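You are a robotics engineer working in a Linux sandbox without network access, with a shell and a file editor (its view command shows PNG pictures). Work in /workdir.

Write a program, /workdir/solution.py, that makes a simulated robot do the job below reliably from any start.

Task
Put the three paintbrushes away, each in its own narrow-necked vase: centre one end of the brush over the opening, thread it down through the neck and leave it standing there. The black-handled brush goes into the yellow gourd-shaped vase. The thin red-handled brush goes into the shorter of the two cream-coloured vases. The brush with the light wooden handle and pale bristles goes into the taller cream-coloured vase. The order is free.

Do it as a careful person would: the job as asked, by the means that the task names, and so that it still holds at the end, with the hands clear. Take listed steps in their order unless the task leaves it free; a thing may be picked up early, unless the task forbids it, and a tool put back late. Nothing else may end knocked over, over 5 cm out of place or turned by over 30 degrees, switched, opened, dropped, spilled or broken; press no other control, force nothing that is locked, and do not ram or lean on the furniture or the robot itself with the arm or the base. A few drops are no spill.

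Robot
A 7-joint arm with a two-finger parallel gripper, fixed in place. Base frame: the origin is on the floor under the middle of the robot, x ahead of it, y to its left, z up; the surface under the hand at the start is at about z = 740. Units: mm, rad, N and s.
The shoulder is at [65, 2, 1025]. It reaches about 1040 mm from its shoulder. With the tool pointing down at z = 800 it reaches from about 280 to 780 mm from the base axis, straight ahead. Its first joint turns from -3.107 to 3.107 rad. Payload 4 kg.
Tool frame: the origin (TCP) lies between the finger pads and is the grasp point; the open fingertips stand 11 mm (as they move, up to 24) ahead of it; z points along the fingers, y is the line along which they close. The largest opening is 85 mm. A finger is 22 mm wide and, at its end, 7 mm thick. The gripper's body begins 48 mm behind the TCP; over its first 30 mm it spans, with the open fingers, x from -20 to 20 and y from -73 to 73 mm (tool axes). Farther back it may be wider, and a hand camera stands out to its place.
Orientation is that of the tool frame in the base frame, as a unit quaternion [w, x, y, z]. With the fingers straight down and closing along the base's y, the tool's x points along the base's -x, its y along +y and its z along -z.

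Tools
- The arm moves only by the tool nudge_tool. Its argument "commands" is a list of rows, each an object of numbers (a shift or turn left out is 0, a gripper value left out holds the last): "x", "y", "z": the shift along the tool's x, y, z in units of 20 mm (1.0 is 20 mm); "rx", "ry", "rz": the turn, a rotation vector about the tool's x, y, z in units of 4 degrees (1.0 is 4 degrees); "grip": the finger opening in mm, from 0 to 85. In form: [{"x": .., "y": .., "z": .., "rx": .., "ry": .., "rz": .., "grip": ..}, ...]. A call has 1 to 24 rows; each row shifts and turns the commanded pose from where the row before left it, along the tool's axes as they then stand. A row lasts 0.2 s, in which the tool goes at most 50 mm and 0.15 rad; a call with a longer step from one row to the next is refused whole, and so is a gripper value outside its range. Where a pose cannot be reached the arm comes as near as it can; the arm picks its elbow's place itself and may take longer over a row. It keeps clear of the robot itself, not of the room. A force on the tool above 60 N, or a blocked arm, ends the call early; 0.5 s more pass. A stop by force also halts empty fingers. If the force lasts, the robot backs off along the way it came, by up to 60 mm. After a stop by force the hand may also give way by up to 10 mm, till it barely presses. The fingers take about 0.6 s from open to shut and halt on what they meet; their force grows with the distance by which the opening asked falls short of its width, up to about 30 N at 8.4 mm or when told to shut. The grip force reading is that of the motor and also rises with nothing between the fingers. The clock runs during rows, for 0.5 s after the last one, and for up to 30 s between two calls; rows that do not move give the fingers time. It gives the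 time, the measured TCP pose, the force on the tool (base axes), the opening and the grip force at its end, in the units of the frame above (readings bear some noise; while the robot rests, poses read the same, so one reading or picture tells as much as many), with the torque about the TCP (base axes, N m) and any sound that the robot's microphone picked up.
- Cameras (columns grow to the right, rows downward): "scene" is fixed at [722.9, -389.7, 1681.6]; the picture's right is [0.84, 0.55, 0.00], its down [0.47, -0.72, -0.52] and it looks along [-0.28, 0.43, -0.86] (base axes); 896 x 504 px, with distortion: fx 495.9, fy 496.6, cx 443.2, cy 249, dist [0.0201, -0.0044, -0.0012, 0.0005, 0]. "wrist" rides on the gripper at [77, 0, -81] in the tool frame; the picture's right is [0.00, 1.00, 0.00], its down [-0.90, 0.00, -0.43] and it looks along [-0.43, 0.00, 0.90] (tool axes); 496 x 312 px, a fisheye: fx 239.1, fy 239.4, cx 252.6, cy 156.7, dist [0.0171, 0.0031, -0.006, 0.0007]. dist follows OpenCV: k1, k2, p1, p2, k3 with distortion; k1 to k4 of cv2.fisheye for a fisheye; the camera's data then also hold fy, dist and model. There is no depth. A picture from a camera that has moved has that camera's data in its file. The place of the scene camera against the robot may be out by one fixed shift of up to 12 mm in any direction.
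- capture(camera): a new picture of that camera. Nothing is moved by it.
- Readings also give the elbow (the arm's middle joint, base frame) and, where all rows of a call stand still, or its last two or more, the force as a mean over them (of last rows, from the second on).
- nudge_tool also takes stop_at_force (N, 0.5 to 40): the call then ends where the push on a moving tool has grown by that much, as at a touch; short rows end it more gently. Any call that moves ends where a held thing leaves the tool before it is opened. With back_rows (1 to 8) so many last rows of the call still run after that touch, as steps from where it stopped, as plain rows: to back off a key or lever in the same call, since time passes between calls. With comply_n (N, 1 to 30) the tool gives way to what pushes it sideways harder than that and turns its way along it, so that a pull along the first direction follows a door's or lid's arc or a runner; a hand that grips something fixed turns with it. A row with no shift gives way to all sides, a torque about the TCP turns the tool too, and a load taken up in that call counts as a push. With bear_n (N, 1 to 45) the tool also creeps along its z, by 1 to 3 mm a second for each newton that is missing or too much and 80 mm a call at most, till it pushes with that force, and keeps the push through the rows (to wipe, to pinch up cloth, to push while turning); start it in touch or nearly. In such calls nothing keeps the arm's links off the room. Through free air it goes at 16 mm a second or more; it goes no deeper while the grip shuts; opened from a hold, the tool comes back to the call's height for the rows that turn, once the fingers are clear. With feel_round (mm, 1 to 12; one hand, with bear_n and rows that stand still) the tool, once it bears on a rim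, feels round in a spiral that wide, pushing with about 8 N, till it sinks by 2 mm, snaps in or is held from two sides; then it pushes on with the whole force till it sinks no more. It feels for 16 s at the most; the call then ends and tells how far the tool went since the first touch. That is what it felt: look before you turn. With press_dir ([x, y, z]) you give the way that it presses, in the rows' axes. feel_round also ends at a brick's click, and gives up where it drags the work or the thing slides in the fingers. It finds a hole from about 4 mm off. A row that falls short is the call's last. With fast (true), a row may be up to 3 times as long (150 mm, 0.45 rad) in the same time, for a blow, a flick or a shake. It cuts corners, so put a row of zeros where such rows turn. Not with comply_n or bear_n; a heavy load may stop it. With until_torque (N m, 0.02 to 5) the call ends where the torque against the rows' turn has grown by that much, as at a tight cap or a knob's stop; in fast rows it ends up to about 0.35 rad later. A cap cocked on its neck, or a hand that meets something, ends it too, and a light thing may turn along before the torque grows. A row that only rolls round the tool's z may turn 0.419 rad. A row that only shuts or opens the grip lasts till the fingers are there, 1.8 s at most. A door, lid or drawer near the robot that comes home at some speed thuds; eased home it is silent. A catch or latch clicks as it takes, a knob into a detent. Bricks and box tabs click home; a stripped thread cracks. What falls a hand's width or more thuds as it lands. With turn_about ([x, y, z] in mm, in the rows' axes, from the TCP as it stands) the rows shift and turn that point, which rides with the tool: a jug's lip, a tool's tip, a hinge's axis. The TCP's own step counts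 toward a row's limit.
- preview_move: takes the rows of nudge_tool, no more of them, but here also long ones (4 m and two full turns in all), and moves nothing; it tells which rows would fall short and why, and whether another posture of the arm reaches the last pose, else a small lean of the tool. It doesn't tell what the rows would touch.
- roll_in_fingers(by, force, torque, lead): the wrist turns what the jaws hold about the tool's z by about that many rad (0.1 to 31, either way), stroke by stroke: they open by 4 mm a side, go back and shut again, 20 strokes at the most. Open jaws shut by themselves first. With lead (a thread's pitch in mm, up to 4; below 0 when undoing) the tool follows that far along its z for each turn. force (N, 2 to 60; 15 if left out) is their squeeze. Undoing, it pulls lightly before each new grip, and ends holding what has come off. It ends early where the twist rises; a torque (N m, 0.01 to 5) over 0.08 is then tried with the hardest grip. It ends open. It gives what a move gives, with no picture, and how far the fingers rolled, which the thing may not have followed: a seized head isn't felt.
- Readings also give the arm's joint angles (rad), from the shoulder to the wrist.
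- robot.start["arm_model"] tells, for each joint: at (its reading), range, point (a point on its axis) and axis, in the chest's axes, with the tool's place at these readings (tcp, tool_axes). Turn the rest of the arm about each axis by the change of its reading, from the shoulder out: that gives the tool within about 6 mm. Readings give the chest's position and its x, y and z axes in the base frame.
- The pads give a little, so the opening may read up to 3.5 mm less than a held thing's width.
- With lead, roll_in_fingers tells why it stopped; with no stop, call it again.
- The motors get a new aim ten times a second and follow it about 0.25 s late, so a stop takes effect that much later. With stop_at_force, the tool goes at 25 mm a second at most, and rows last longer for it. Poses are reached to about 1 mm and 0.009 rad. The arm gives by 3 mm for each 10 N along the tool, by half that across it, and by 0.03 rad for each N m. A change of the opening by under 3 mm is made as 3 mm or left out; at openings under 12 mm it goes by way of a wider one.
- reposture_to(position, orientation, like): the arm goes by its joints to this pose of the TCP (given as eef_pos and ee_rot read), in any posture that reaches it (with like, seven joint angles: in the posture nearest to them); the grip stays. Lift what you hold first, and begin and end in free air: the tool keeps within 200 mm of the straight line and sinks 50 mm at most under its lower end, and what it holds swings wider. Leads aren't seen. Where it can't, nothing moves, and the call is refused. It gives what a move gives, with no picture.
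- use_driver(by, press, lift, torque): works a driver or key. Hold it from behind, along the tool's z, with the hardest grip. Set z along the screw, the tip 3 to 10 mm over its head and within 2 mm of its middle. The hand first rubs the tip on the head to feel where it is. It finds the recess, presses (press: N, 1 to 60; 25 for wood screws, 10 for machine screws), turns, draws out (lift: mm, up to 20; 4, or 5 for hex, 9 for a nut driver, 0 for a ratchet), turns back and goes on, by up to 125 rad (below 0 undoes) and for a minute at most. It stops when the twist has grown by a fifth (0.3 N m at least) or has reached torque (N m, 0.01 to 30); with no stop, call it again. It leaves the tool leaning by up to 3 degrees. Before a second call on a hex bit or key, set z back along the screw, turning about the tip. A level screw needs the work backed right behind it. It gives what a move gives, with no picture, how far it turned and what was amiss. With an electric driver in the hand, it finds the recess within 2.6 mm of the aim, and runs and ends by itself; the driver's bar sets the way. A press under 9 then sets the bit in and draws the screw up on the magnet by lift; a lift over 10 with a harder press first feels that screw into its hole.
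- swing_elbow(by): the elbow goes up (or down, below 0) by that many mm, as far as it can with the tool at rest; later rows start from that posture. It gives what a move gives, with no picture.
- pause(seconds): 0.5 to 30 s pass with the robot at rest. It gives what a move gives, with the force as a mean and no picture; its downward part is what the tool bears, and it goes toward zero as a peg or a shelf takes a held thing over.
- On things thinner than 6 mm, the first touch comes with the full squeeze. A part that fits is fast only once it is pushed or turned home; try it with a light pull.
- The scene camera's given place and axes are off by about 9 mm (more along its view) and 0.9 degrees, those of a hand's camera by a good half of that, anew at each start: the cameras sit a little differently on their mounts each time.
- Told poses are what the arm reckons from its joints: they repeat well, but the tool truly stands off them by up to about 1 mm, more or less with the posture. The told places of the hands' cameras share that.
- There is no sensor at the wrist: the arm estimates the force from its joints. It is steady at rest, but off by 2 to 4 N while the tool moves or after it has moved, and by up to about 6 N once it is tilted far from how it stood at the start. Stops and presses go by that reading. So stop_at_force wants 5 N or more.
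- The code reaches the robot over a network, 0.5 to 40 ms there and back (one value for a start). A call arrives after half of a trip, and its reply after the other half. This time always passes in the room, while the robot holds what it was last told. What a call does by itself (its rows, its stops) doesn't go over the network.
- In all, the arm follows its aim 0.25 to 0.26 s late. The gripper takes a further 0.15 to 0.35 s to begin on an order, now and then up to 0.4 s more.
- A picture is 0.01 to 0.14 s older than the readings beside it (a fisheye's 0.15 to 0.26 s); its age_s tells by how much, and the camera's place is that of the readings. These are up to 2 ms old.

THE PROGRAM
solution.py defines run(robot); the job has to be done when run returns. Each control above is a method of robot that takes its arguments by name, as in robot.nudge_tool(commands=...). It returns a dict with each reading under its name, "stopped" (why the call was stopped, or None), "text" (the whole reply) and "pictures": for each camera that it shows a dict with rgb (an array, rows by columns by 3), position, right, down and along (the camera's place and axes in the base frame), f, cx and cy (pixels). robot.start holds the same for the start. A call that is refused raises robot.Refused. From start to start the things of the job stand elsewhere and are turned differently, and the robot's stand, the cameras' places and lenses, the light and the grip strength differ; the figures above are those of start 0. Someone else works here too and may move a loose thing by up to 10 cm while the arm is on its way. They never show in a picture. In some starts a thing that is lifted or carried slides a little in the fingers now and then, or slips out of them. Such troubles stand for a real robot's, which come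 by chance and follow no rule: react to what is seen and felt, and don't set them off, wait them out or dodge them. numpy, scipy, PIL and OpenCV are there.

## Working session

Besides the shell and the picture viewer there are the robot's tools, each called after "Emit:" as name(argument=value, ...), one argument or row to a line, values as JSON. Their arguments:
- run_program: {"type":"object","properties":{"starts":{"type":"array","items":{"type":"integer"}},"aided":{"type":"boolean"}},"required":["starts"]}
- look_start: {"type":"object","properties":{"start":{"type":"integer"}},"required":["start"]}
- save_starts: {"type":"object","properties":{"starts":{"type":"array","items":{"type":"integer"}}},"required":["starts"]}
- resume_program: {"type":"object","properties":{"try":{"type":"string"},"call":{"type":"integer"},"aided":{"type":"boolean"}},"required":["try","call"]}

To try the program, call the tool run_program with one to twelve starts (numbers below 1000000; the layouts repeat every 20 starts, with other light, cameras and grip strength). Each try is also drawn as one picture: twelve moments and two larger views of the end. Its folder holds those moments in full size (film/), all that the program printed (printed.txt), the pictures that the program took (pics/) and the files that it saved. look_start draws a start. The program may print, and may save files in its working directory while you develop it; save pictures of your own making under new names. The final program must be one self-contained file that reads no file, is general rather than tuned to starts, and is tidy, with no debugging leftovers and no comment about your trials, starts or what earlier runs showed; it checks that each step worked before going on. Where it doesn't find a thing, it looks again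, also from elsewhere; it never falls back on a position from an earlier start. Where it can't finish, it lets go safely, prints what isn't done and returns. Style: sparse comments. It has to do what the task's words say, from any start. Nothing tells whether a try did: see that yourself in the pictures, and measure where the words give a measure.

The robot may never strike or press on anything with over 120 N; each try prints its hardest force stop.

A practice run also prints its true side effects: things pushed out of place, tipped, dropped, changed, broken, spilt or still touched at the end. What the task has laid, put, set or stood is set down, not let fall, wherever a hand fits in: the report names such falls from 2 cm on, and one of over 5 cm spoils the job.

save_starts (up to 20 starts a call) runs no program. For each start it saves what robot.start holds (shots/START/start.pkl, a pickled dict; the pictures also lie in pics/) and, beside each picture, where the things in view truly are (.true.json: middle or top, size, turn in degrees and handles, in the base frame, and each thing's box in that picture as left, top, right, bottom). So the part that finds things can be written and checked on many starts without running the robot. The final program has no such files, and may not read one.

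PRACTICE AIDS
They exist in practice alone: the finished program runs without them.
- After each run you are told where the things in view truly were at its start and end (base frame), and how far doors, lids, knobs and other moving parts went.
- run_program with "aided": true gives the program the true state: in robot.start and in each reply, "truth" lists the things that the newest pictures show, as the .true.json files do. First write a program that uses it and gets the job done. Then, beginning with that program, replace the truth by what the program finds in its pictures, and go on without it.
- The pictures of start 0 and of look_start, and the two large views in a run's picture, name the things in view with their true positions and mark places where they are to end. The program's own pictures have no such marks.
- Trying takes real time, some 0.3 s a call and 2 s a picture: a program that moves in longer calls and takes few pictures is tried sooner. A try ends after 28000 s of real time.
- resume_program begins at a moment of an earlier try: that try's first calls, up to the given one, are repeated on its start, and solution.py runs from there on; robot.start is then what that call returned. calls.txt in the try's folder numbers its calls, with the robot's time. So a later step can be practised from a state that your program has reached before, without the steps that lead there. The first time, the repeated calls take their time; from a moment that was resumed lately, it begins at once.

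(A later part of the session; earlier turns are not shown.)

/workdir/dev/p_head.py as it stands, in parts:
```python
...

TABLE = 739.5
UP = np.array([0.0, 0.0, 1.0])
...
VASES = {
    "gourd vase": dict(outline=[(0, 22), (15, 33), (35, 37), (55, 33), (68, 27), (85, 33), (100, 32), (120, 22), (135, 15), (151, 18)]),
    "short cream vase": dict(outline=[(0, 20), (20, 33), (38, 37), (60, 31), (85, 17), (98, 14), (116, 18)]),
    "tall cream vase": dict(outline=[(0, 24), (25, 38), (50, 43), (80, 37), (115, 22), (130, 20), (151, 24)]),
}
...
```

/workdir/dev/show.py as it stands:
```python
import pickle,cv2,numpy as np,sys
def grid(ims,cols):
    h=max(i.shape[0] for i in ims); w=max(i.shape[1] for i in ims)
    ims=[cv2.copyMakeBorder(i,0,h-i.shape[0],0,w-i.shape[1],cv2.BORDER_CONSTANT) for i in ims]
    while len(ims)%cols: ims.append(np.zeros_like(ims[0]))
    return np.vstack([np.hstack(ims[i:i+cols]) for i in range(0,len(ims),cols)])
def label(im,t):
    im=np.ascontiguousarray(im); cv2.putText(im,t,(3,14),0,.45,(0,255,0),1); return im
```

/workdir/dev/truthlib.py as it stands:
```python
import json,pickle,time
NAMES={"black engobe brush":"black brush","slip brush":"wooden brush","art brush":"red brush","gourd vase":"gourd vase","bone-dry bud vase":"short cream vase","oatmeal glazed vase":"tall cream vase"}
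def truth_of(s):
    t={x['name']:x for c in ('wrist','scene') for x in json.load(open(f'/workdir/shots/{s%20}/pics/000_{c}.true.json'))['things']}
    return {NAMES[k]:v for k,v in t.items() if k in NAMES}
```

Emit:
run_program(
  starts=[0,1,3,4,5,6,7,8,9,10,11,12],
  aided=true,
)

```text
start 0: the program ran to its end; ended at 95 s after 74 calls; force stops 0; side effects: none; picture: runs/005_start0/film.png
truly, at the start (base frame, mm): black engobe brush middle [479.0, 369.0, 746.0], turned 70.0 degrees; gourd vase middle [633.0, 104.0, 815.0], turned -32.0 degrees; slatted pine stand middle [2077.0, -815.0, 617.0], turned -90.0 degrees; art brush middle [693.0, -97.0, 744.0], turned 43.0 degrees; bone-dry bud vase middle [528.0, -152.0, 797.0], turned 154.0 degrees; slip brush middle [566.0, 394.0, 746.0], turned 85.0 degrees; oatmeal glazed vase middle [663.0, 259.0, 815.0], turned 86.0 degrees
truly, at the end (base frame, mm): black engobe brush middle [634.0, 109.0, 840.0], turned 76.0 degrees; gourd vase middle [633.0, 104.0, 815.0], turned -32.0 degrees; slatted pine stand middle [2077.0, -815.0, 617.0], turned -90.0 degrees; art brush middle [693.0, -97.0, 744.0], turned 43.0 degrees; bone-dry bud vase middle [528.0, -152.0, 797.0], turned 154.0 degrees; slip brush middle [566.0, 394.0, 746.0], turned 85.0 degrees; oatmeal glazed vase middle [663.0, 259.0, 815.0], turned 86.0 degrees; slip jar middle [929.0, 33.0, 806.0], turned -92.0 degrees; smooth glass jar middle [1060.0, -137.0, 803.0], turned -106.0 degrees

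start 1: the program ran to its end; ended at 159 s after 118 calls; force stops 0; side effects: none; picture: runs/005_start1/film.png
truly, at the start (base frame, mm): black engobe brush middle [455.0, 180.0, 746.0], turned 3.0 degrees; gourd vase middle [705.0, -5.0, 815.0], turned -154.0 degrees; slatted pine stand middle [2027.0, -815.0, 617.0], turned -90.0 degrees; art brush middle [488.0, 40.0, 744.0], turned 45.0 degrees; bone-dry bud vase middle [388.0, -152.0, 797.0], turned 88.0 degrees; slip brush middle [486.0, 576.0, 746.0], turned 127.0 degrees; oatmeal glazed vase middle [707.0, 274.0, 815.0], turned -145.0 degrees
truly, at the end (base frame, mm): black engobe brush middle [706.0, -10.0, 841.0], turned -93.0 degrees; gourd vase middle [705.0, -5.0, 815.0], turned -154.0 degrees; art brush middle [383.0, -162.0, 855.0], turned -113.0 degrees; bone-dry bud vase middle [388.0, -152.0, 797.0], turned 88.0 degrees; slip brush middle [486.0, 576.0, 746.0], turned 127.0 degrees; oatmeal glazed vase middle [707.0, 274.0, 815.0], turned -145.0 degrees

start 3: the program ran to its end; ended at 116 s after 82 calls; force stops 0; side effects: none; picture: runs/005_start3/film.png
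truly, at the start (base frame, mm): black engobe brush middle [424.0, 97.0, 746.0], turned 166.0 degrees; gourd vase middle [633.0, 26.0, 815.0], turned 32.0 degrees; slatted pine stand middle [1977.0, -815.0, 617.0], turned -90.0 degrees; art brush middle [428.0, -67.0, 744.0], turned -70.0 degrees; bone-dry bud vase middle [613.0, -174.0, 797.0], turned 134.0 degrees; slip brush middle [453.0, 272.0, 746.0], turned 124.0 degrees; oatmeal glazed vase middle [590.0, 195.0, 815.0], turned 152.0 degrees
truly, at the end (base frame, mm): black engobe brush middle [424.0, 97.0, 746.0], turned 166.0 degrees; gourd vase middle [633.0, 26.0, 815.0], turned 32.0 degrees; art brush middle [346.0, -22.0, 744.0], turned -77.0 degrees; bone-dry bud vase middle [613.0, -174.0, 797.0], turned 134.0 degrees; slip brush middle [592.0, 187.0, 845.0], turned -82.0 degrees; oatmeal glazed vase middle [590.0, 195.0, 815.0], turned 152.0 degrees; slip jar middle [829.0, 33.0, 806.0], turned -92.0 degrees

start 4: the program ran to its end; ended at 151 s after 124 calls; force stops 0; side effects: none; picture: runs/005_start4/film.png
truly, at the start (base frame, mm): black engobe brush middle [467.0, 80.0, 746.0], turned -90.0 degrees; gourd vase middle [562.0, 54.0, 815.0], turned 19.0 degrees; slatted pine stand middle [2027.0, -815.0, 617.0], turned -90.0 degrees; art brush middle [509.0, -72.0, 744.0], turned -12.0 degrees; bone-dry bud vase middle [691.0, -124.0, 798.0], turned -156.0 degrees; slip brush middle [461.0, 355.0, 746.0], turned -29.0 degrees; oatmeal glazed vase middle [692.0, 193.0, 815.0], turned -55.0 degrees
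truly, at the end (base frame, mm): black engobe brush middle [429.0, 137.0, 746.0], turned -89.0 degrees; gourd vase middle [562.0, 54.0, 815.0], turned 19.0 degrees; slatted pine stand middle [2027.0, -815.0, 617.0], turned -90.0 degrees; art brush middle [686.0, -134.0, 855.0], turned -115.0 degrees; bone-dry bud vase middle [691.0, -124.0, 798.0], turned -156.0 degrees; slip brush middle [697.0, 187.0, 846.0], turned -54.0 degrees; oatmeal glazed vase middle [692.0, 193.0, 815.0], turned -55.0 degrees; slip jar middle [879.0, 33.0, 806.0], turned -92.0 degrees; smooth glass jar middle [1010.0, -137.0, 803.0], turned -106.0 degrees

start 5: the program ran to its end; ended at 112 s after 91 calls; force stops 0; side effects: none; picture: runs/005_start5/film.png
truly, at the start (base frame, mm): black engobe brush middle [497.0, 166.0, 746.0], turned -124.0 degrees; gourd vase middle [657.0, 80.0, 815.0], turned 144.0 degrees; slatted pine stand middle [2027.0, -765.0, 617.0], turned -90.0 degrees; art brush middle [514.0, -28.0, 744.0], turned 57.0 degrees; bone-dry bud vase middle [700.0, -134.0, 798.0], turned -171.0 degrees; slip brush middle [483.0, 554.0, 746.0], turned 163.0 degrees; oatmeal glazed vase middle [598.0, 323.0, 815.0], turned -99.0 degrees
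truly, at the end (base frame, mm): black engobe brush middle [631.0, -11.0, 746.0], turned 157.0 degrees; gourd vase middle [657.0, 80.0, 815.0], turned 144.0 degrees; slatted pine stand middle [2027.0, -765.0, 617.0], turned -90.0 degrees; art brush middle [512.0, -27.0, 745.0], turned 57.0 degrees; bone-dry bud vase middle [700.0, -134.0, 798.0], turned -172.0 degrees; slip brush middle [482.0, 554.0, 746.0], turned 163.0 degrees; oatmeal glazed vase middle [598.0, 323.0, 815.0], turned -99.0 degrees; slip jar middle [879.0, 83.0, 806.0], turned -92.0 degrees

start 6: the program ran to its end; ended at 119 s after 94 calls; force stops 0; side effects: none; picture: runs/005_start6/film.png
truly, at the start (base frame, mm): black engobe brush middle [612.0, 45.0, 746.0], turned 171.0 degrees; gourd vase middle [613.0, 163.0, 815.0], turned 13.0 degrees; slatted pine stand middle [2027.0, -815.0, 617.0], turned -90.0 degrees; art brush middle [644.0, -63.0, 744.0], turned 10.0 degrees; bone-dry bud vase middle [474.0, -178.0, 797.0], turned -160.0 degrees; slip brush middle [537.0, 581.0, 746.0], turned -70.0 degrees; oatmeal glazed vase middle [650.0, 270.0, 815.0], turned -90.0 degrees
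truly, at the end (base frame, mm): black engobe brush middle [543.0, 99.0, 746.0], turned 169.0 degrees; gourd vase middle [613.0, 163.0, 815.0], turned 13.0 degrees; art brush middle [644.0, -63.0, 744.0], turned 10.0 degrees; bone-dry bud vase middle [474.0, -178.0, 797.0], turned -160.0 degrees; slip brush middle [658.0, 265.0, 846.0], turned -38.0 degrees; oatmeal glazed vase middle [650.0, 270.0, 815.0], turned -90.0 degrees; slip jar middle [879.0, 33.0, 806.0], turned -92.0 degrees; smooth glass jar middle [1010.0, -137.0, 803.0], turned -106.0 degrees

start 7: the program ran to its end; ended at 144 s after 116 calls; force stops 0; side effects: none; picture: runs/005_start7/film.png
truly, at the start (base frame, mm): black engobe brush middle [450.0, 271.0, 746.0], turned 84.0 degrees; gourd vase middle [533.0, 235.0, 815.0], turned -133.0 degrees; slatted pine stand middle [2027.0, -765.0, 617.0], turned -90.0 degrees; art brush middle [483.0, 47.0, 744.0], turned 12.0 degrees; bone-dry bud vase middle [459.0, -93.0, 797.0], turned 158.0 degrees; slip brush middle [416.0, 543.0, 746.0], turned 82.0 degrees; oatmeal glazed vase middle [663.0, 152.0, 815.0], turned 16.0 degrees
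truly, at the end (base frame, mm): black engobe brush middle [533.0, 240.0, 840.0], turned 88.0 degrees; gourd vase middle [533.0, 235.0, 815.0], turned -133.0 degrees; art brush middle [458.0, -104.0, 855.0], turned -90.0 degrees; bone-dry bud vase middle [459.0, -93.0, 797.0], turned 158.0 degrees; slip brush middle [416.0, 543.0, 746.0], turned 82.0 degrees; oatmeal glazed vase middle [663.0, 152.0, 815.0], turned 16.0 degrees

start 8: the program ran to its end; ended at 89 s after 75 calls; force stops 0; side effects: none; picture: runs/005_start8/film.png
truly, at the start (base frame, mm): black engobe brush middle [433.0, 39.0, 746.0], turned -138.0 degrees; gourd vase middle [590.0, -31.0, 815.0], turned 61.0 degrees; slatted pine stand middle [2027.0, -865.0, 617.0], turned -90.0 degrees; art brush middle [677.0, -194.0, 744.0], turned 122.0 degrees; bone-dry bud vase middle [549.0, -224.0, 797.0], turned 65.0 degrees; slip brush middle [550.0, 184.0, 746.0], turned -83.0 degrees; oatmeal glazed vase middle [442.0, 199.0, 815.0], turned -171.0 degrees
truly, at the end (base frame, mm): black engobe brush middle [592.0, -35.0, 840.0], turned -77.0 degrees; gourd vase middle [590.0, -31.0, 815.0], turned 61.0 degrees; slatted pine stand middle [2027.0, -865.0, 617.0], turned -90.0 degrees; art brush middle [677.0, -194.0, 744.0], turned 122.0 degrees; bone-dry bud vase middle [549.0, -224.0, 797.0], turned 65.0 degrees; slip brush middle [550.0, 184.0, 746.0], turned -83.0 degrees; oatmeal glazed vase middle [442.0, 199.0, 815.0], turned -171.0 degrees; slip jar middle [879.0, -17.0, 806.0], turned -92.0 degrees; smooth glass jar middle [1010.0, -187.0, 803.0], turned -106.0 degrees

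start 9: the program ran to its end; ended at 169 s after 125 calls; force stops 0; side effects: none; picture: runs/005_start9/film.png
truly, at the start (base frame, mm): black engobe brush middle [354.0, 1.0, 746.0], turned -78.0 degrees; gourd vase middle [656.0, 90.0, 815.0], turned 105.0 degrees; slatted pine stand middle [2027.0, -865.0, 617.0], turned -90.0 degrees; art brush middle [421.0, -217.0, 744.0], turned 33.0 degrees; bone-dry bud vase middle [589.0, -138.0, 797.0], turned 89.0 degrees; slip brush middle [487.0, 265.0, 746.0], turned 109.0 degrees; oatmeal glazed vase middle [538.0, 49.0, 815.0], turned -91.0 degrees
truly, at the end (base frame, mm): black engobe brush middle [420.0, -66.0, 746.0], turned -73.0 degrees; gourd vase middle [656.0, 90.0, 815.0], turned 105.0 degrees; slatted pine stand middle [2027.0, -865.0, 617.0], turned -90.0 degrees; art brush middle [581.0, -146.0, 855.0], turned -134.0 degrees; bone-dry bud vase middle [589.0, -138.0, 797.0], turned 89.0 degrees; slip brush middle [539.0, 58.0, 846.0], turned 79.0 degrees; oatmeal glazed vase middle [538.0, 49.0, 815.0], turned -91.0 degrees

start 10: the program ran to its end; ended at 116 s after 95 calls; force stops 0; side effects: none; picture: runs/005_start10/film.png
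truly, at the start (base frame, mm): black engobe brush middle [343.0, 200.0, 746.0], turned 61.0 degrees; gourd vase middle [545.0, 87.0, 815.0], turned 148.0 degrees; slatted pine stand middle [1977.0, -815.0, 617.0], turned -90.0 degrees; art brush middle [390.0, -124.0, 744.0], turned 41.0 degrees; bone-dry bud vase middle [645.0, -168.0, 798.0], turned -77.0 degrees; slip brush middle [326.0, 548.0, 746.0], turned -77.0 degrees; oatmeal glazed vase middle [459.0, 235.0, 815.0], turned -102.0 degrees
truly, at the end (base frame, mm): black engobe brush middle [343.0, 200.0, 746.0], turned 61.0 degrees; gourd vase middle [545.0, 87.0, 815.0], turned 148.0 degrees; slatted pine stand middle [1977.0, -815.0, 617.0], turned -90.0 degrees; art brush middle [637.0, -176.0, 855.0], turned -131.0 degrees; bone-dry bud vase middle [645.0, -168.0, 798.0], turned -77.0 degrees; slip brush middle [327.0, 480.0, 747.0], turned -81.0 degrees; oatmeal glazed vase middle [459.0, 235.0, 815.0], turned -102.0 degrees; slip jar middle [829.0, 33.0, 806.0], turned -92.0 degrees

start 11: the program ran to its end; ended at 202 s after 161 calls; force stops 0; side effects: none; picture: runs/005_start11/film.png
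truly, at the start (base frame, mm): black engobe brush middle [529.0, 67.0, 746.0], turned 170.0 degrees; gourd vase middle [688.0, 5.0, 815.0], turned 155.0 degrees; slatted pine stand middle [2027.0, -815.0, 617.0], turned -90.0 degrees; art brush middle [350.0, -92.0, 744.0], turned 81.0 degrees; bone-dry bud vase middle [522.0, -70.0, 797.0], turned -153.0 degrees; slip brush middle [520.0, 296.0, 746.0], turned -177.0 degrees; oatmeal glazed vase middle [547.0, 219.0, 815.0], turned 91.0 degrees
truly, at the end (base frame, mm): black engobe brush middle [689.0, 9.0, 840.0], turned 85.0 degrees; gourd vase middle [688.0, 5.0, 815.0], turned 155.0 degrees; slatted pine stand middle [2027.0, -815.0, 617.0], turned -90.0 degrees; art brush middle [514.0, -79.0, 858.0], turned -136.0 degrees; bone-dry bud vase middle [522.0, -70.0, 797.0], turned -153.0 degrees; slip brush middle [548.0, 211.0, 845.0], turned -91.0 degrees; oatmeal glazed vase middle [547.0, 219.0, 815.0], turned 91.0 degrees

start 12: the program ran to its end; ended at 166 s after 137 calls; force stops 0; side effects: none; picture: runs/005_start12/film.png
truly, at the start (base frame, mm): black engobe brush middle [423.0, 270.0, 746.0], turned 105.0 degrees; gourd vase middle [534.0, 42.0, 815.0], turned 49.0 degrees; slatted pine stand middle [2027.0, -815.0, 617.0], turned -90.0 degrees; art brush middle [411.0, -167.0, 744.0], turned 158.0 degrees; bone-dry bud vase middle [618.0, -131.0, 797.0], turned 38.0 degrees; slip brush middle [353.0, 231.0, 746.0], turned 81.0 degrees; oatmeal glazed vase middle [604.0, 233.0, 815.0], turned 26.0 degrees
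truly, at the end (base frame, mm): black engobe brush middle [442.0, 204.0, 746.0], turned 105.0 degrees; gourd vase middle [534.0, 42.0, 815.0], turned 49.0 degrees; slatted pine stand middle [2027.0, -815.0, 617.0], turned -90.0 degrees; art brush middle [724.0, -99.0, 744.0], turned -80.0 degrees; bone-dry bud vase middle [618.0, -131.0, 797.0], turned 38.0 degrees; slip brush middle [602.0, 225.0, 845.0], turned -104.0 degrees; oatmeal glazed vase middle [604.0, 233.0, 815.0], turned 26.0 degrees; slip jar middle [879.0, 33.0, 806.0], turned -92.0 degrees
```

```bash
cd /workdir; for s in 0 1 3 4 5 6 7 8 9 10 11 12; do echo "== $s"; grep -E "MOVED|SLID|STOP|refused|lost|None \[" runs/005_start$s/notes.txt | grep -v survey| cut -c1-260 | head -14; done; grep -h touch runs/005*/notes.txt | cut -c1-30 | tr '\n' ' '
```

```text
== 0
== 1
refused it found no way there; nothing moved
refused it found no way there; nothing moved
== 3
SLID wooden brush [-49.6  -0.4  41.7] [-47.5  -0.2  45.1] t 64.2 w 17.9 tool z [ 2.1 -3.2 -9.3] [418.2 322.8 915.7]
MOVED red brush [428.0, -67.0, 744.0] -70.0 [404.0, -53.0, 744.0] -71.0 111.2 [437.4 -91.2 810.6]
MOVED red brush [404.0, -53.0, 744.0] -71.0 [346.0, -22.0, 744.0] -77.0 112.3 [437.2 -90.9 811. ]
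== 4
MOVED black brush [467.0, 80.0, 746.0] -90.0 [465.0, 82.0, 746.0] -90.0 37.3 [467.2  19.7 810.4]
MOVED black brush [465.0, 82.0, 746.0] -90.0 [429.0, 137.0, 746.0] -89.0 38.4 [467.3  19.8 810.8]
== 5
SLID black brush [-47.5   0.3  41.4] [-45.9  -0.1  45. ] t 47.2 w 12.0 tool z [ 2.   3.1 -9.3] [462.8 115.8 915.8]
SLID black brush [-45.8  -0.4  45.4] [-45.    0.2  47.9] t 52.9 w 12.0 tool z [ 2.6 -4.5 -8.5] [ 535.8  113.5 1041.4]
SLID black brush [-44.7   0.3  48.1] [-43.5  -0.3  49.8] t 63.5 w 12.0 tool z [ 4.6 -8.  -3.7] [ 646.5   96.8 1043.9]
MOVED red brush [514.0, -28.0, 744.0] 57.0 [512.0, -27.0, 745.0] 57.0 65.7 [ 646.5   97.  1043.9]
SLID wooden brush [-49.4  -0.4  41.5] [-40.7  -0.5  60. ] t 98.7 w 0.0 tool z [ 3.6 -1.1 -9.3] [424.7 572.  786.6]
STOP time_s: 98.7 | eef_pos: [424.7, 572.0, 786.6] | ee_rot: [0.187, 0.145, 0.971, -0.028] | contact_force: [1.4, 0.2, -1.5] | ft_torque: [0.05, -0.07, -0.15] | gripper_width: 0.0 | finger_force: 31.3 | joint angles: [1.196, 1.103, 0.063, 0.93, 0.363, 1.096, 1
SLID wooden brush [-40.7  -0.5  60. ] [  6.8   0.5 180.1] t 100.5 w 0.0 tool z [ 3.5 -1.1 -9.3] [424.3 571.6 915.8]
  lost t=105.1 w=85.2 f=0.0 F=[0.8, 1.1, -0.6] centre_tool=[  6.9   0.1 179.7] yaw=163.0 tilt=2 z=[737.0, 755.0] stop=None
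== 6
MOVED black brush [612.0, 45.0, 746.0] 171.0 [543.0, 98.0, 745.0] 169.0 42.9 [552.1  54.9 770.1]
SLID black brush [22.3 42.4 11.6] [29.8 42.4 30.8] t 48.8 w 0.0 tool z [ 3.7 -0.6 -9.3] [552.4  54.7 785.8]
SLID black brush [29.8 42.4 30.8] [ 79.   42.2 151.3] t 50.5 w 0.0 tool z [ 3.7 -0.6 -9.3] [552.   54.7 915.9]
  lost t=55.1 w=84.9 f=0.1 F=[-0.4, -0.5, -0.4] centre_tool=[ 78.5  42.6 151. ] yaw=169.0 tilt=2 z=[737.0, 755.0] stop=None
== 7
== 8
== 9
MOVED black brush [354.0, 1.0, 746.0] -78.0 [356.0, -2.0, 746.0] -78.0 53.4 [366.2 -58.1 810.8]
MOVED black brush [356.0, -2.0, 746.0] -78.0 [421.0, -66.0, 746.0] -74.0 54.4 [366.6 -58.3 811. ]
== 10
SLID wooden brush [-48.2   0.3  42.5] [ 69.2  10.1 153.9] t 52.0 w 0.0 tool z [-0.9  3.7 -9.3] [340.8 488.3 915.6]
STOP time_s: 52.0 | eef_pos: [340.8, 488.3, 915.6] | ee_rot: [-0.117, 0.767, -0.612, -0.153] | contact_force: [-1.0, 0.6, -1.2] | ft_torque: [0.41, -0.24, -0.33] | gripper_width: 0.0 | finger_force: 25.0 | joint angles: [0.916, 0.567, 0.058, 1.604, -0.487, 0.7
SLID wooden brush [ 69.2  10.1 153.9] [ 68.4  14.  154.4] t 53.0 w 0.0 tool z [-0.9  3.7 -9.3] [340.8 488.3 915.7]
  lost t=56.5 w=85.2 f=0.1 F=[-1.2, 0.9, -1.4] centre_tool=[ 68.3  14.  154.4] yaw=-81.0 tilt=90 z=[733.0, 760.0] stop=None
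== 11
SLID wooden brush [-49.2   1.4  42.3] [-48.4   2.1  45.7] t 115.5 w 17.9 tool z [ 3.7  0.3 -9.3] [458.2 293.1 915.2]
SLID wooden brush [-48.9   0.9  46.5] [-50.    0.4  49. ] t 125.1 w 17.9 tool z [ 0.1  9.3 -3.7] [ 547.2  219.9 1087.5]
== 12
MOVED black brush [423.0, 270.0, 746.0] 105.0 [442.0, 204.0, 746.0] 105.0 39.5 [407.  328.5 768.8]
SLID black brush [-111.6   -0.2   66.8] [-104.3   -0.1   85.3] t 45.7 w 0.0 tool z [ 1.  -3.6 -9.3] [408.1 328.  786.2]
SLID black brush [-104.3   -0.1   85.3] [-55.9   1.8 206.6] t 47.4 w 0.0 tool z [ 1.  -3.6 -9.3] [407.  328.8 916.3]
  lost t=52.2 w=85.3 f=0.1 F=[0.9, 1.4, -1.5] centre_tool=[-56.1   1.7 206.4] yaw=105.0 tilt=2 z=[737.0, 755.0] stop=None
SLID wooden brush [-49.   -0.2  41.8] [-48.3  -0.   44.8] t 81.4 w 18.0 tool z [ 1.4  5.1 -8.5] [ 495.5  168.9 1041.5]
SLID wooden brush [-48.2  -0.5  45.8] [-50.4  -0.2  45.8] t 98.7 w 18.0 tool z [ 2.4  9.  -3.8] [599.3 214.2 912.9]
SLID red brush [-16.9  -0.1  27.4] [-13.    0.7  36.3] t 132.4 w 9.3 tool z [ 2.7 -1.1 -9.6] [ 388.5 -158.   916. ]
SLID red brush [-12.4   0.8  36.9] [-8.4  1.  41.3] t 155.6 w 9.3 tool z [ 4.8  8.3 -2.9] [ 608.6 -148.7  884. ]
 touch [ 0.1  0.1 -1.1] [-1.6,  touch [-0.3  0.3 -1. ] [0.3,   touch [ 0.2  0.3 -0.9] [0.7,   touch [-0.6  0.2 -0.2] [-2.0,  touch [ 0.1  0.3 -0.6] [-2.2,  touch [ 0.4  0.  -0.7] [-0.7,  touch [-0.2 -0.2 -0.9] [-1.1,  touch [ 0.8  0.3 -0.9] [-0.1,  touch [ 1.  -0.3 -1.1] [0.8,   touch [ 0.1 -0.1 -1. ] [0.2,   touch [-0.3 -0.4 -1. ] [1.9,   touch [ 0.3  0.1 -0.9] [-1.0,  touch [ 0.4  0.4 -0.7] [0.0,   touch [-0.  -0.3 -0.9] [-0.7,  touch [-0.2  0.8 -0.8] [1.4,   touch [-0.1  0.3 -1.1] [1.8,   touch [ 0.1 -0.  -1.8] [-0.5,  touch [-0.4 -0.1 -2.6] [-0.9,  touch [ 0.  -0.  -0.8] [-1.3,  touch [-0.1  0.2 -0.6] [-1.7,  touch [-0.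  -0.2 -1.1] [-1.9,  touch [-0.1  0.1 -0.9] [-1.2,  touch [ 0.1 -0.4 -1.1] [-2.1, 
```

```bash
cd /workdir; for s in 5 12; do echo "== $s"; grep -vE "survey|touch|back|err|STOP" runs/005_start$s/notes.txt | cut -c1-170 | sed 's/F=\[[^]]*\]//; s/stop=None//' | tail -32; done; grep STOP runs/005_start5/notes.txt | cut -c500-900; cd dev; python3 -c "
from show import *
ims=[]
for s,b in ((5,'black'),(12,'wooden'),(12,'red'),(11,'wooden')):
    L=pickle.load(open(f'../runs/005_start{s}/log.pkl','rb'))
    W={l['tag'].split()[0]:l for l in L if l['cam']=='wrist' and b in l['tag']}
    ims+=[label(cv2.resize(W[t]['pic']['rgb'][100:,192:312,::-1],None,fx=1.8,fy=1.8,interpolation=cv2.INTER_CUBIC),f'{s} {t} {b}') if t in W else np.zeros((9,9,3),np.uint8) for t in ('lifted','vase','belly','over','near','in','down')]
cv2.imwrite('../m1.png',grid(ims,7))
"
```

```text
== 5
black brush look 4
  shut t=44.3 w=12.0 f=39.6  centre_tool=[-47.4   0.2  40.6] yaw=-124.0 tilt=2 z=[737.0, 755.0] 
SLID black brush [-47.5   0.3  41.4] [-45.9  -0.1  45. ] t 47.2 w 12.0 tool z [ 2.   3.1 -9.3] [462.8 115.8 915.8]
  lift t=47.2 w=12.0 f=38.7  centre_tool=[-45.9  -0.1  45. ] yaw=-124.0 tilt=2 z=[881.0, 900.0] 
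SLID black brush [-45.8  -0.4  45.4] [-45.    0.2  47.9] t 52.9 w 12.0 tool z [ 2.6 -4.5 -8.5] [ 535.8  113.5 1041.4]
 az 11 15 [ 0.5  0.4 -0.1  1.5  0.6  1.3 -1.8]
  look t=52.9 w=12.0 f=38.6  centre_tool=[-45.    0.2  47.9] yaw=-60.0 tilt=59 z=[893.0, 1061.0] 
  over t=57.8 w=12.0 f=38.7  centre_tool=[-45.    0.   48.1] yaw=121.0 tilt=95 z=[926.0, 1116.0] 
SLID black brush [-44.7   0.3  48.1] [-43.5  -0.3  49.8] t 63.5 w 12.0 tool z [ 4.6 -8.  -3.7] [ 646.5   96.8 1043.9]
  down t=63.5 w=12.0 f=39.0  centre_tool=[-43.5  -0.3  49.8] yaw=121.0 tilt=97 z=[890.0, 1080.0] stop=stopped in row 6: th
MOVED red brush [514.0, -28.0, 744.0] 57.0 [512.0, -27.0, 745.0] 57.0 65.7 [ 646.5   97.  1043.9]
  open t=65.7 w=20.8 f=0.0  centre_tool=[-243.    65.9  186.6] yaw=156.0 tilt=35 z=[735.0, 763.0] 
 end [631.0, -11.0, 746.0] [657.0, 80.0, 815.0]
wooden brush look 6
  shut t=97.6 w=18.0 f=38.4  centre_tool=[-49.4  -0.4  41.5] yaw=163.0 tilt=2 z=[737.0, 755.0] 
SLID wooden brush [-49.4  -0.4  41.5] [-40.7  -0.5  60. ] t 98.7 w 0.0 tool z [ 3.6 -1.1 -9.3] [424.7 572.  786.6]
SLID wooden brush [-40.7  -0.5  60. ] [  6.8   0.5 180.1] t 100.5 w 0.0 tool z [ 3.5 -1.1 -9.3] [424.3 571.6 915.8]
  lift t=100.5 w=0.0 f=31.0  centre_tool=[  6.8   0.5 180.1] yaw=163.0 tilt=2 z=[737.0, 755.0] 
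  lost t=105.1 w=85.2 f=0.0  centre_tool=[  6.9   0.1 179.7] yaw=163.0 tilt=2 z=[737.0, 755.0] 
red brush look 2
skip
== 12
black brush look 10
MOVED black brush [423.0, 270.0, 746.0] 105.0 [442.0, 204.0, 746.0] 105.0 39.5 [407.  328.5 768.8]
  shut t=44.4 w=0.0 f=18.6  centre_tool=[-111.6   -0.2   66.8] yaw=105.0 tilt=2 z=[737.0, 755.0] 
SLID black brush [-111.6   -0.2   66.8] [-104.3   -0.1   85.3] t 45.7 w 0.0 tool z [ 1.  -3.6 -9.3] [408.1 328.  786.2]
SLID black brush [-104.3   -0.1   85.3] [-55.9   1.8 206.6] t 47.4 w 0.0 tool z [ 1.  -3.6 -9.3] [407.  328.8 916.3]
  lift t=47.4 w=0.0 f=18.9  centre_tool=[-55.9   1.8 206.6] yaw=105.0 tilt=2 z=[737.0, 755.0] 
  lost t=52.2 w=85.3 f=0.1  centre_tool=[-56.1   1.7 206.4] yaw=105.0 tilt=2 z=[737.0, 755.0] 
wooden brush look 1
  shut t=73.0 w=18.0 f=22.8  centre_tool=[-49.2   0.6  41.5] yaw=81.0 tilt=2 z=[737.0, 754.0] 
  lift t=75.8 w=18.0 f=22.4  centre_tool=[-49.7   0.1  41.3] yaw=81.0 tilt=2 z=[886.0, 905.0] 
SLID wooden brush [-49.   -0.2  41.8] [-48.3  -0.   44.8] t 81.4 w 18.0 tool z [ 1.4  5.1 -8.5] [ 495.5  168.9 1041.5]
 az 5 19 [ 0.2  0.3  0.2  1.7 -0.7  1.1  1.6]
  look t=81.4 w=18.0 f=23.1  centre_tool=[-48.3  -0.   44.8] yaw=75.0 tilt=55 z=[892.0, 1063.0] 
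  over t=86.4 w=18.0 f=23.1  centre_tool=[-48.3   0.3  45. ] yaw=-101.0 tilt=92 z=[925.0, 1125.0] 
  in t=92.5 w=18.0 f=22.8  centre_tool=[-47.9  -0.3  45.7] yaw=-105.0 tilt=92 z=[861.0, 1061.0] 
SLID wooden brush [-48.2  -0.5  45.8] [-50.4  -0.2  45.8] t 98.7 w 18.0 tool z [ 2.4  9.  -3.8] [599.3 214.2 912.9]
  down t=98.7 w=18.0 f=23.3  centre_tool=[-50.4  -0.2  45.8] yaw=-103.0 tilt=91 z=[749.0, 949.0] 
  open t=101.4 w=26.1 f=0.1  centre_tool=[-59.5   0.   36.2] yaw=-104.0 tilt=99 z=[746.0, 945.0] 
 end [602.0, 225.0, 845.0] [604.0, 233.0, 815.0]
red brush look 9
  shut t=129.5 w=9.3 f=22.5  centre_tool=[-16.7   0.3  28. ] yaw=158.0 tilt=1 z=[739.0, 749.0] 
SLID red brush [-16.9  -0.1  27.4] [-13.    0.7  36.3] t 132.4 w 9.3 tool z [ 2.7 -1.1 -9.6] [ 388.5 -158.   916. ]
  lift t=132.4 w=9.3 f=23.6  centre_tool=[-13.    0.7  36.3] yaw=159.0 tilt=17 z=[847.0, 922.0] 
 az 4 13 [-0.7  0.5  0.   1.6 -0.6  1.3  2. ]
  look t=139.5 w=9.3 f=22.7  centre_tool=[-12.8   0.4  36.6] yaw=62.0 tilt=65 z=[864.0, 1072.0] 
  over t=144.7 w=9.3 f=22.4  centre_tool=[-13.2   0.6  36.9] yaw=-124.0 tilt=106 z=[895.0, 1114.0] 
  in t=150.8 w=9.3 f=23.0  centre_tool=[-13.2   0.9  37.1] yaw=-124.0 tilt=107 z=[830.0, 1049.0] 
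SLID red brush [-12.4   0.8  36.9] [-8.4  1.  41.3] t 155.6 w 9.3 tool z [ 4.8  8.3 -2.9] [ 608.6 -148.7  884. ]
  down t=155.6 w=9.3 f=22.8  centre_tool=[-8.4  1.  41.3] yaw=-122.0 tilt=120 z=[764.0, 963.0] 
  open t=157.8 w=21.2 f=0.1  centre_tool=[-42.9  20.1 113.9] yaw=-129.0 tilt=141 z=[735.0, 885.0] 
 end [724.0, -99.0, 744.0] [618.0, -131.0, 797.0]
eft the tool; the commanded pose is now the measured one
```

View /workdir/m1.png

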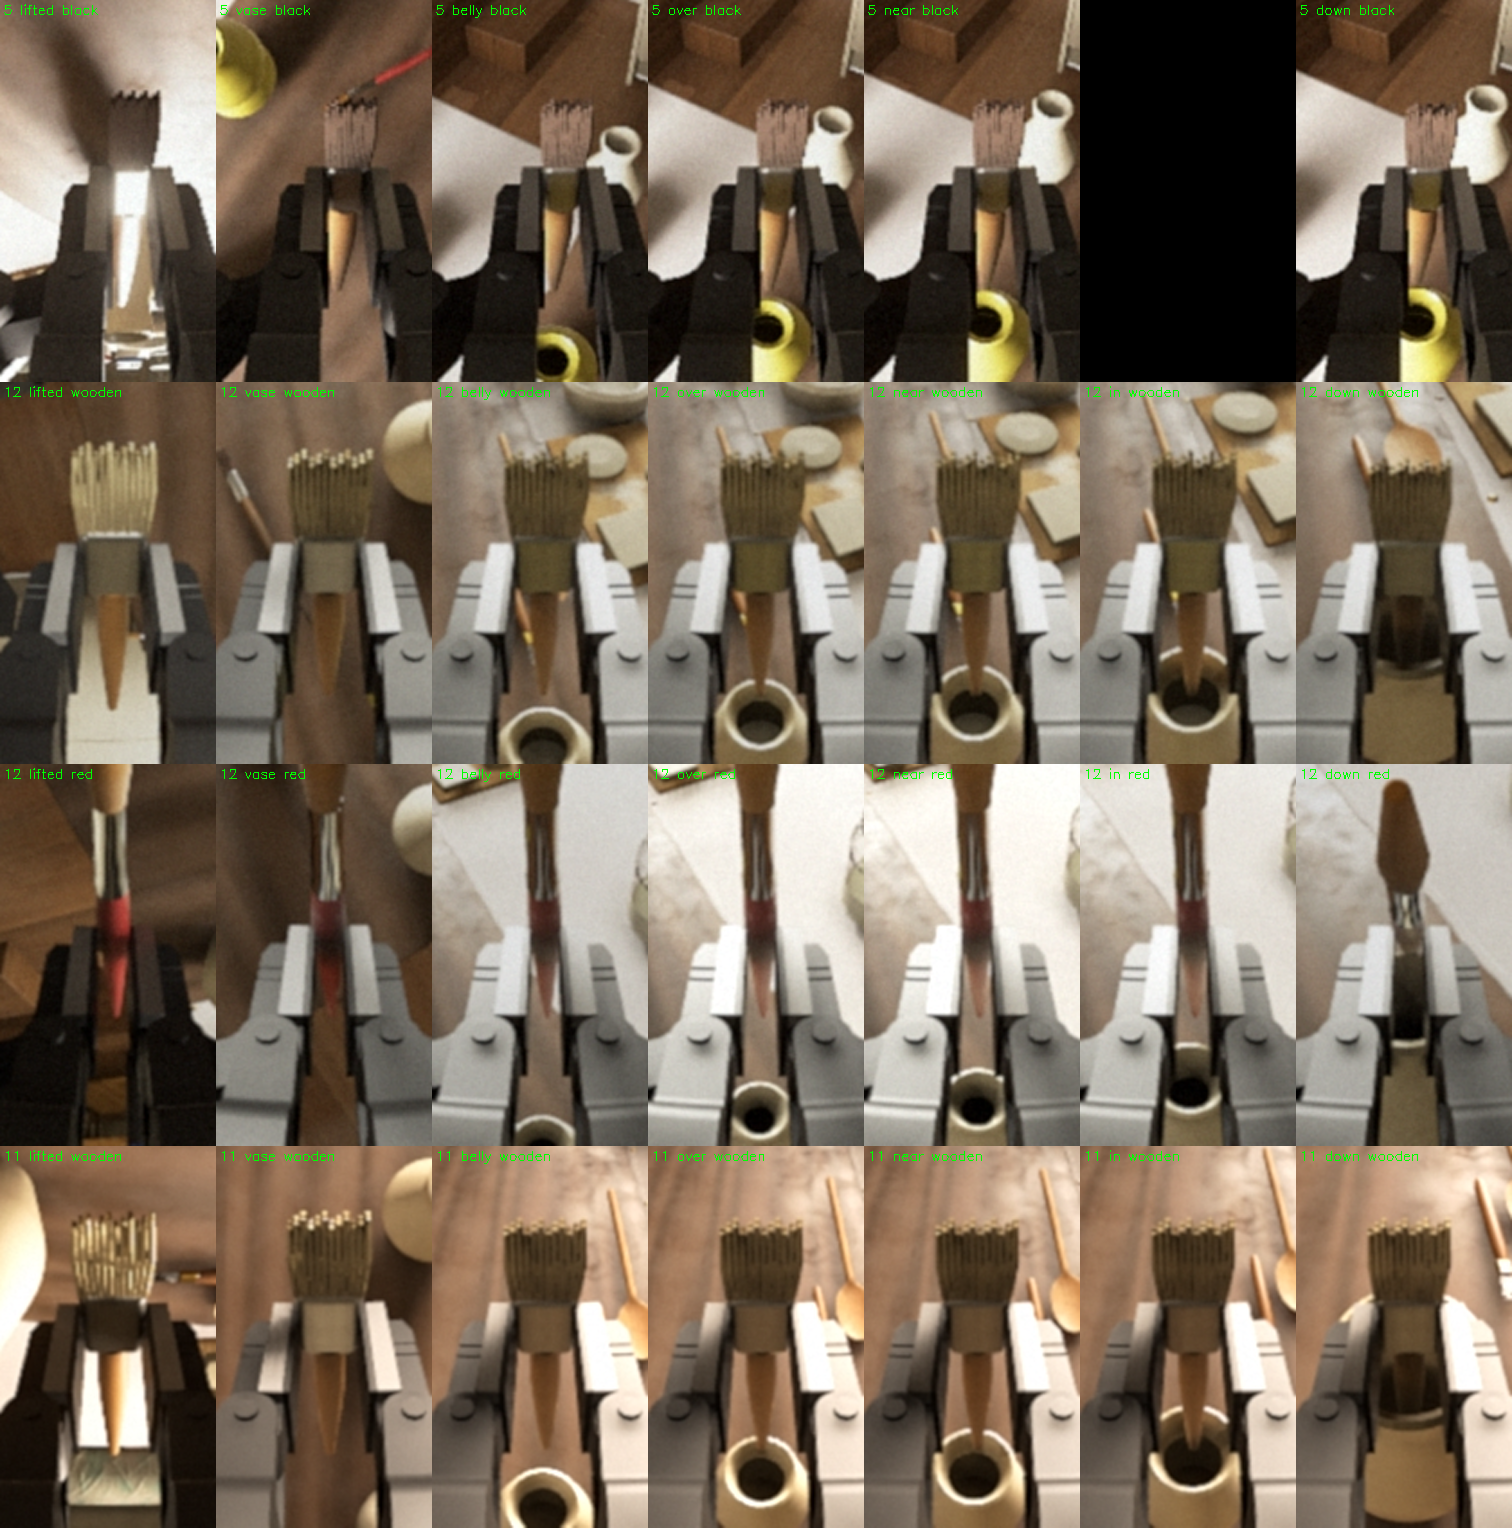

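```bash
cd /workdir/dev; cat > p_view.py <<'EOF'

def sample(image, uv):
    uv = uv.astype(np.float32)
    flat = uv.reshape(-1, uv.shape[-2], 2)
    return cv2.remap(image, flat, None, cv2.INTER_LINEAR).reshape(uv.shape[:-1] + image.shape[2:])


class View:
    """One picture of the wrist camera; mount corrects the camera's given place (mm) and axes (rad)."""

    def __init__(self, picture, p, R, width, mount):
        self.p, self.R, self.width, self.mount = p, R, width, mount
        self.given = np.array(picture["position"], float)
        self.given_axes = Rot.from_matrix(np.column_stack([picture[k] for k in ("right", "down", "along")])).as_matrix()
        self.focal, self.centre = np.array([picture["f"], picture["fy"]]), np.array([picture["cx"], picture["cy"]])
        self.lens = np.array(picture["dist"])
        self.lab = cv2.cvtColor(picture["rgb"].astype(np.float32) / 255, cv2.COLOR_RGB2Lab)
        self.lab[..., 1:] = cv2.GaussianBlur(self.lab[..., 1:], (0, 0), 0.8)
        self.free = self.unhidden(picture["rgb"].shape[:2])

    @property
    def eye(self):
        return self.given + self.given_axes @ self.mount[:3]

    def project(self, points):
        X = (points - self.eye) @ (self.given_axes @ Rot.from_rotvec(self.mount[3:]).as_matrix())
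        radius = np.hypot(X[..., 0], X[..., 1]) + 1e-9
        angle = np.minimum(np.arctan2(radius, X[..., 2]), 1.4)
        bent = angle * np.polyval([*self.lens[3::-1], 1], angle ** 2)
        return X[..., :2] * (bent / radius)[..., None] * self.focal + self.centre

    def unhidden(self, shape):
        """Mask of the pixels that the fingers and the lens hood leave free."""
        free = np.zeros(shape, np.uint8)
        cv2.circle(free, tuple(int(c) for c in self.centre), int(1.08 * self.focal[0]), 1, -1)
        free[:2], free[-2:], free[:, :2], free[:, -2:] = 0, 0, 0, 0
        half, back = self.width / 2, 13 * (self.width / 85) ** 2.5
        pad = [(x, half + y, z - back) for x in (-12, 12) for y, z in ((0, 25), (9, 25), (16, 12), (0, -16), (16, -16))]
        links = [(x, y, z) for x in (-20, 20) for y, z in ((half + 2, -14 - back), (half + 30, -14 - back), (76, -60), (12, -60))]
        for side in (1, -1):
            for corners in (pad, links):
                uv = self.project(self.p + (np.array(corners) * [1, side, 1]) @ self.R.T)
                cv2.fillConvexPoly(free, cv2.convexHull(np.round(uv).astype(np.int32)), 0)
        return free.astype(np.float32)

    def plan_view(self, corner, size, height, cell):
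        """The picture laid out on a level plane (rows along x), and where that is valid."""
        x, y = np.meshgrid(*(corner[i] + cell * np.arange(int(size[i] / cell) + 1) for i in (0, 1)), indexing="ij")
        uv = self.project(np.stack([x, y, np.full_like(x, TABLE + height, float)], -1))
        return sample(self.lab, uv), sample(self.free, uv) > 0.99

EOF
cat > data.py <<'EOF'
import glob,os
from show import grid,label
np.set_printoptions(precision=2,suppress=True,linewidth=200)
def load(run):
    L=pickle.load(open(f'/workdir/runs/{run}/log.pkl','rb')); mount=np.zeros(6)
    if os.path.exists('mounts.pkl'): mount[:]=pickle.load(open('mounts.pkl','rb')).get(run,0)
    out=[]
    for l in L:
        if l['cam']=='wrist':
            v=View(l['pic'],l['p'],l['R'],l['width'],mount); v.tag=l['tag']; v.truth=l['truth']; v.rgb=l['pic']['rgb']; out.append(v)
    return out
RUNS=sorted(os.path.basename(os.path.dirname(p)) for p in glob.glob('/workdir/runs/00[4-9]*/log.pkl'))
def bgr(lab): return (np.clip(cv2.cvtColor(lab,cv2.COLOR_Lab2BGR),0,1)*255).astype(np.uint8)
EOF
sed -i 's/^TABLE = 739.5/TABLE = 739.0/' p_head.py
cat > t1.py <<'EOF'
exec(''.join(open(f).read() for f in ('p_head.py','p_view.py','truthlib.py','data.py')))
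ims=[]
for run in ('005_start1','005_start10'):
  V=load(run)
  for v in V[:6]:
    lab,ok=v.plan_view((250,-350),(600,1050),0,2); im=bgr(lab); im[~ok]//=2; im[~ok,0]+=60; ims.append(im)
cv2.imwrite('../m0.png',grid(ims,3))
EOF
python3 t1.py
```

```text
(no output)
```

View /workdir/m0.png

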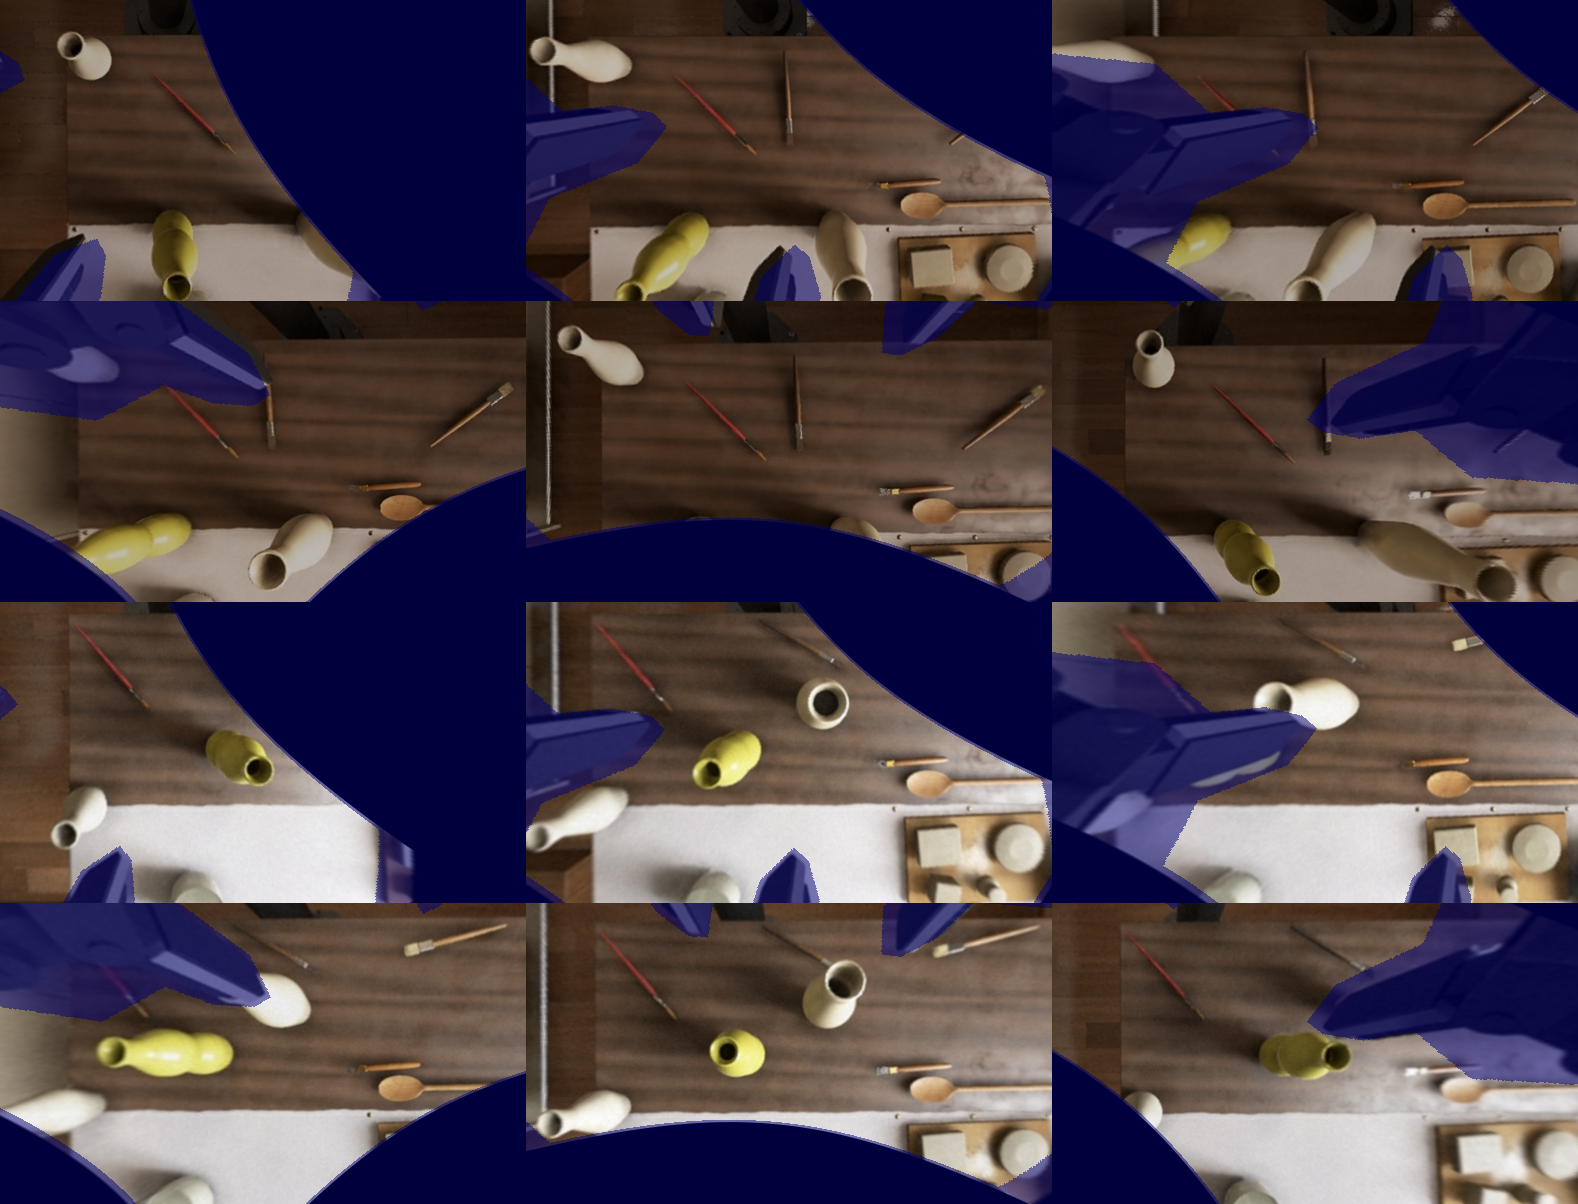

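```bash
cd /workdir/dev; cat > t2.py <<'EOF'
exec(''.join(open(f).read() for f in ('p_head.py','p_view.py','truthlib.py','data.py')))
ims=[]
for n in VASES:
  row=[]
  for run in RUNS:
    for v in load(run):
      if v.tag.split()[0] not in('survey','vase','brush'): continue
      c=np.array(v.truth[n]['centre'][:2]); H=VASES[n]['outline'][-1][0]
      d=np.linalg.norm(v.eye[:2]-c); h=v.eye[2]-TABLE-H
      lab,ok=v.plan_view(c-50,(100,100),H,.5)
      if ok.all() and d/h<.6 and h<300:
        im=bgr(lab)
        for r in (10,20): cv2.ellipse(im,(100,100),(r*2,r*2),0,0,20,(255,0,0),1)
        row.append(label(im,f'{run[9:]} {h:.0f}'))
  ims+=row[::max(1,len(row)//16)][:16]+[np.zeros((9,9,3),np.uint8)]*max(0,16-len(row))
cv2.imwrite('../m0.png',grid(ims,8))
EOF
python3 t2.py
```

```text
(no output)
```

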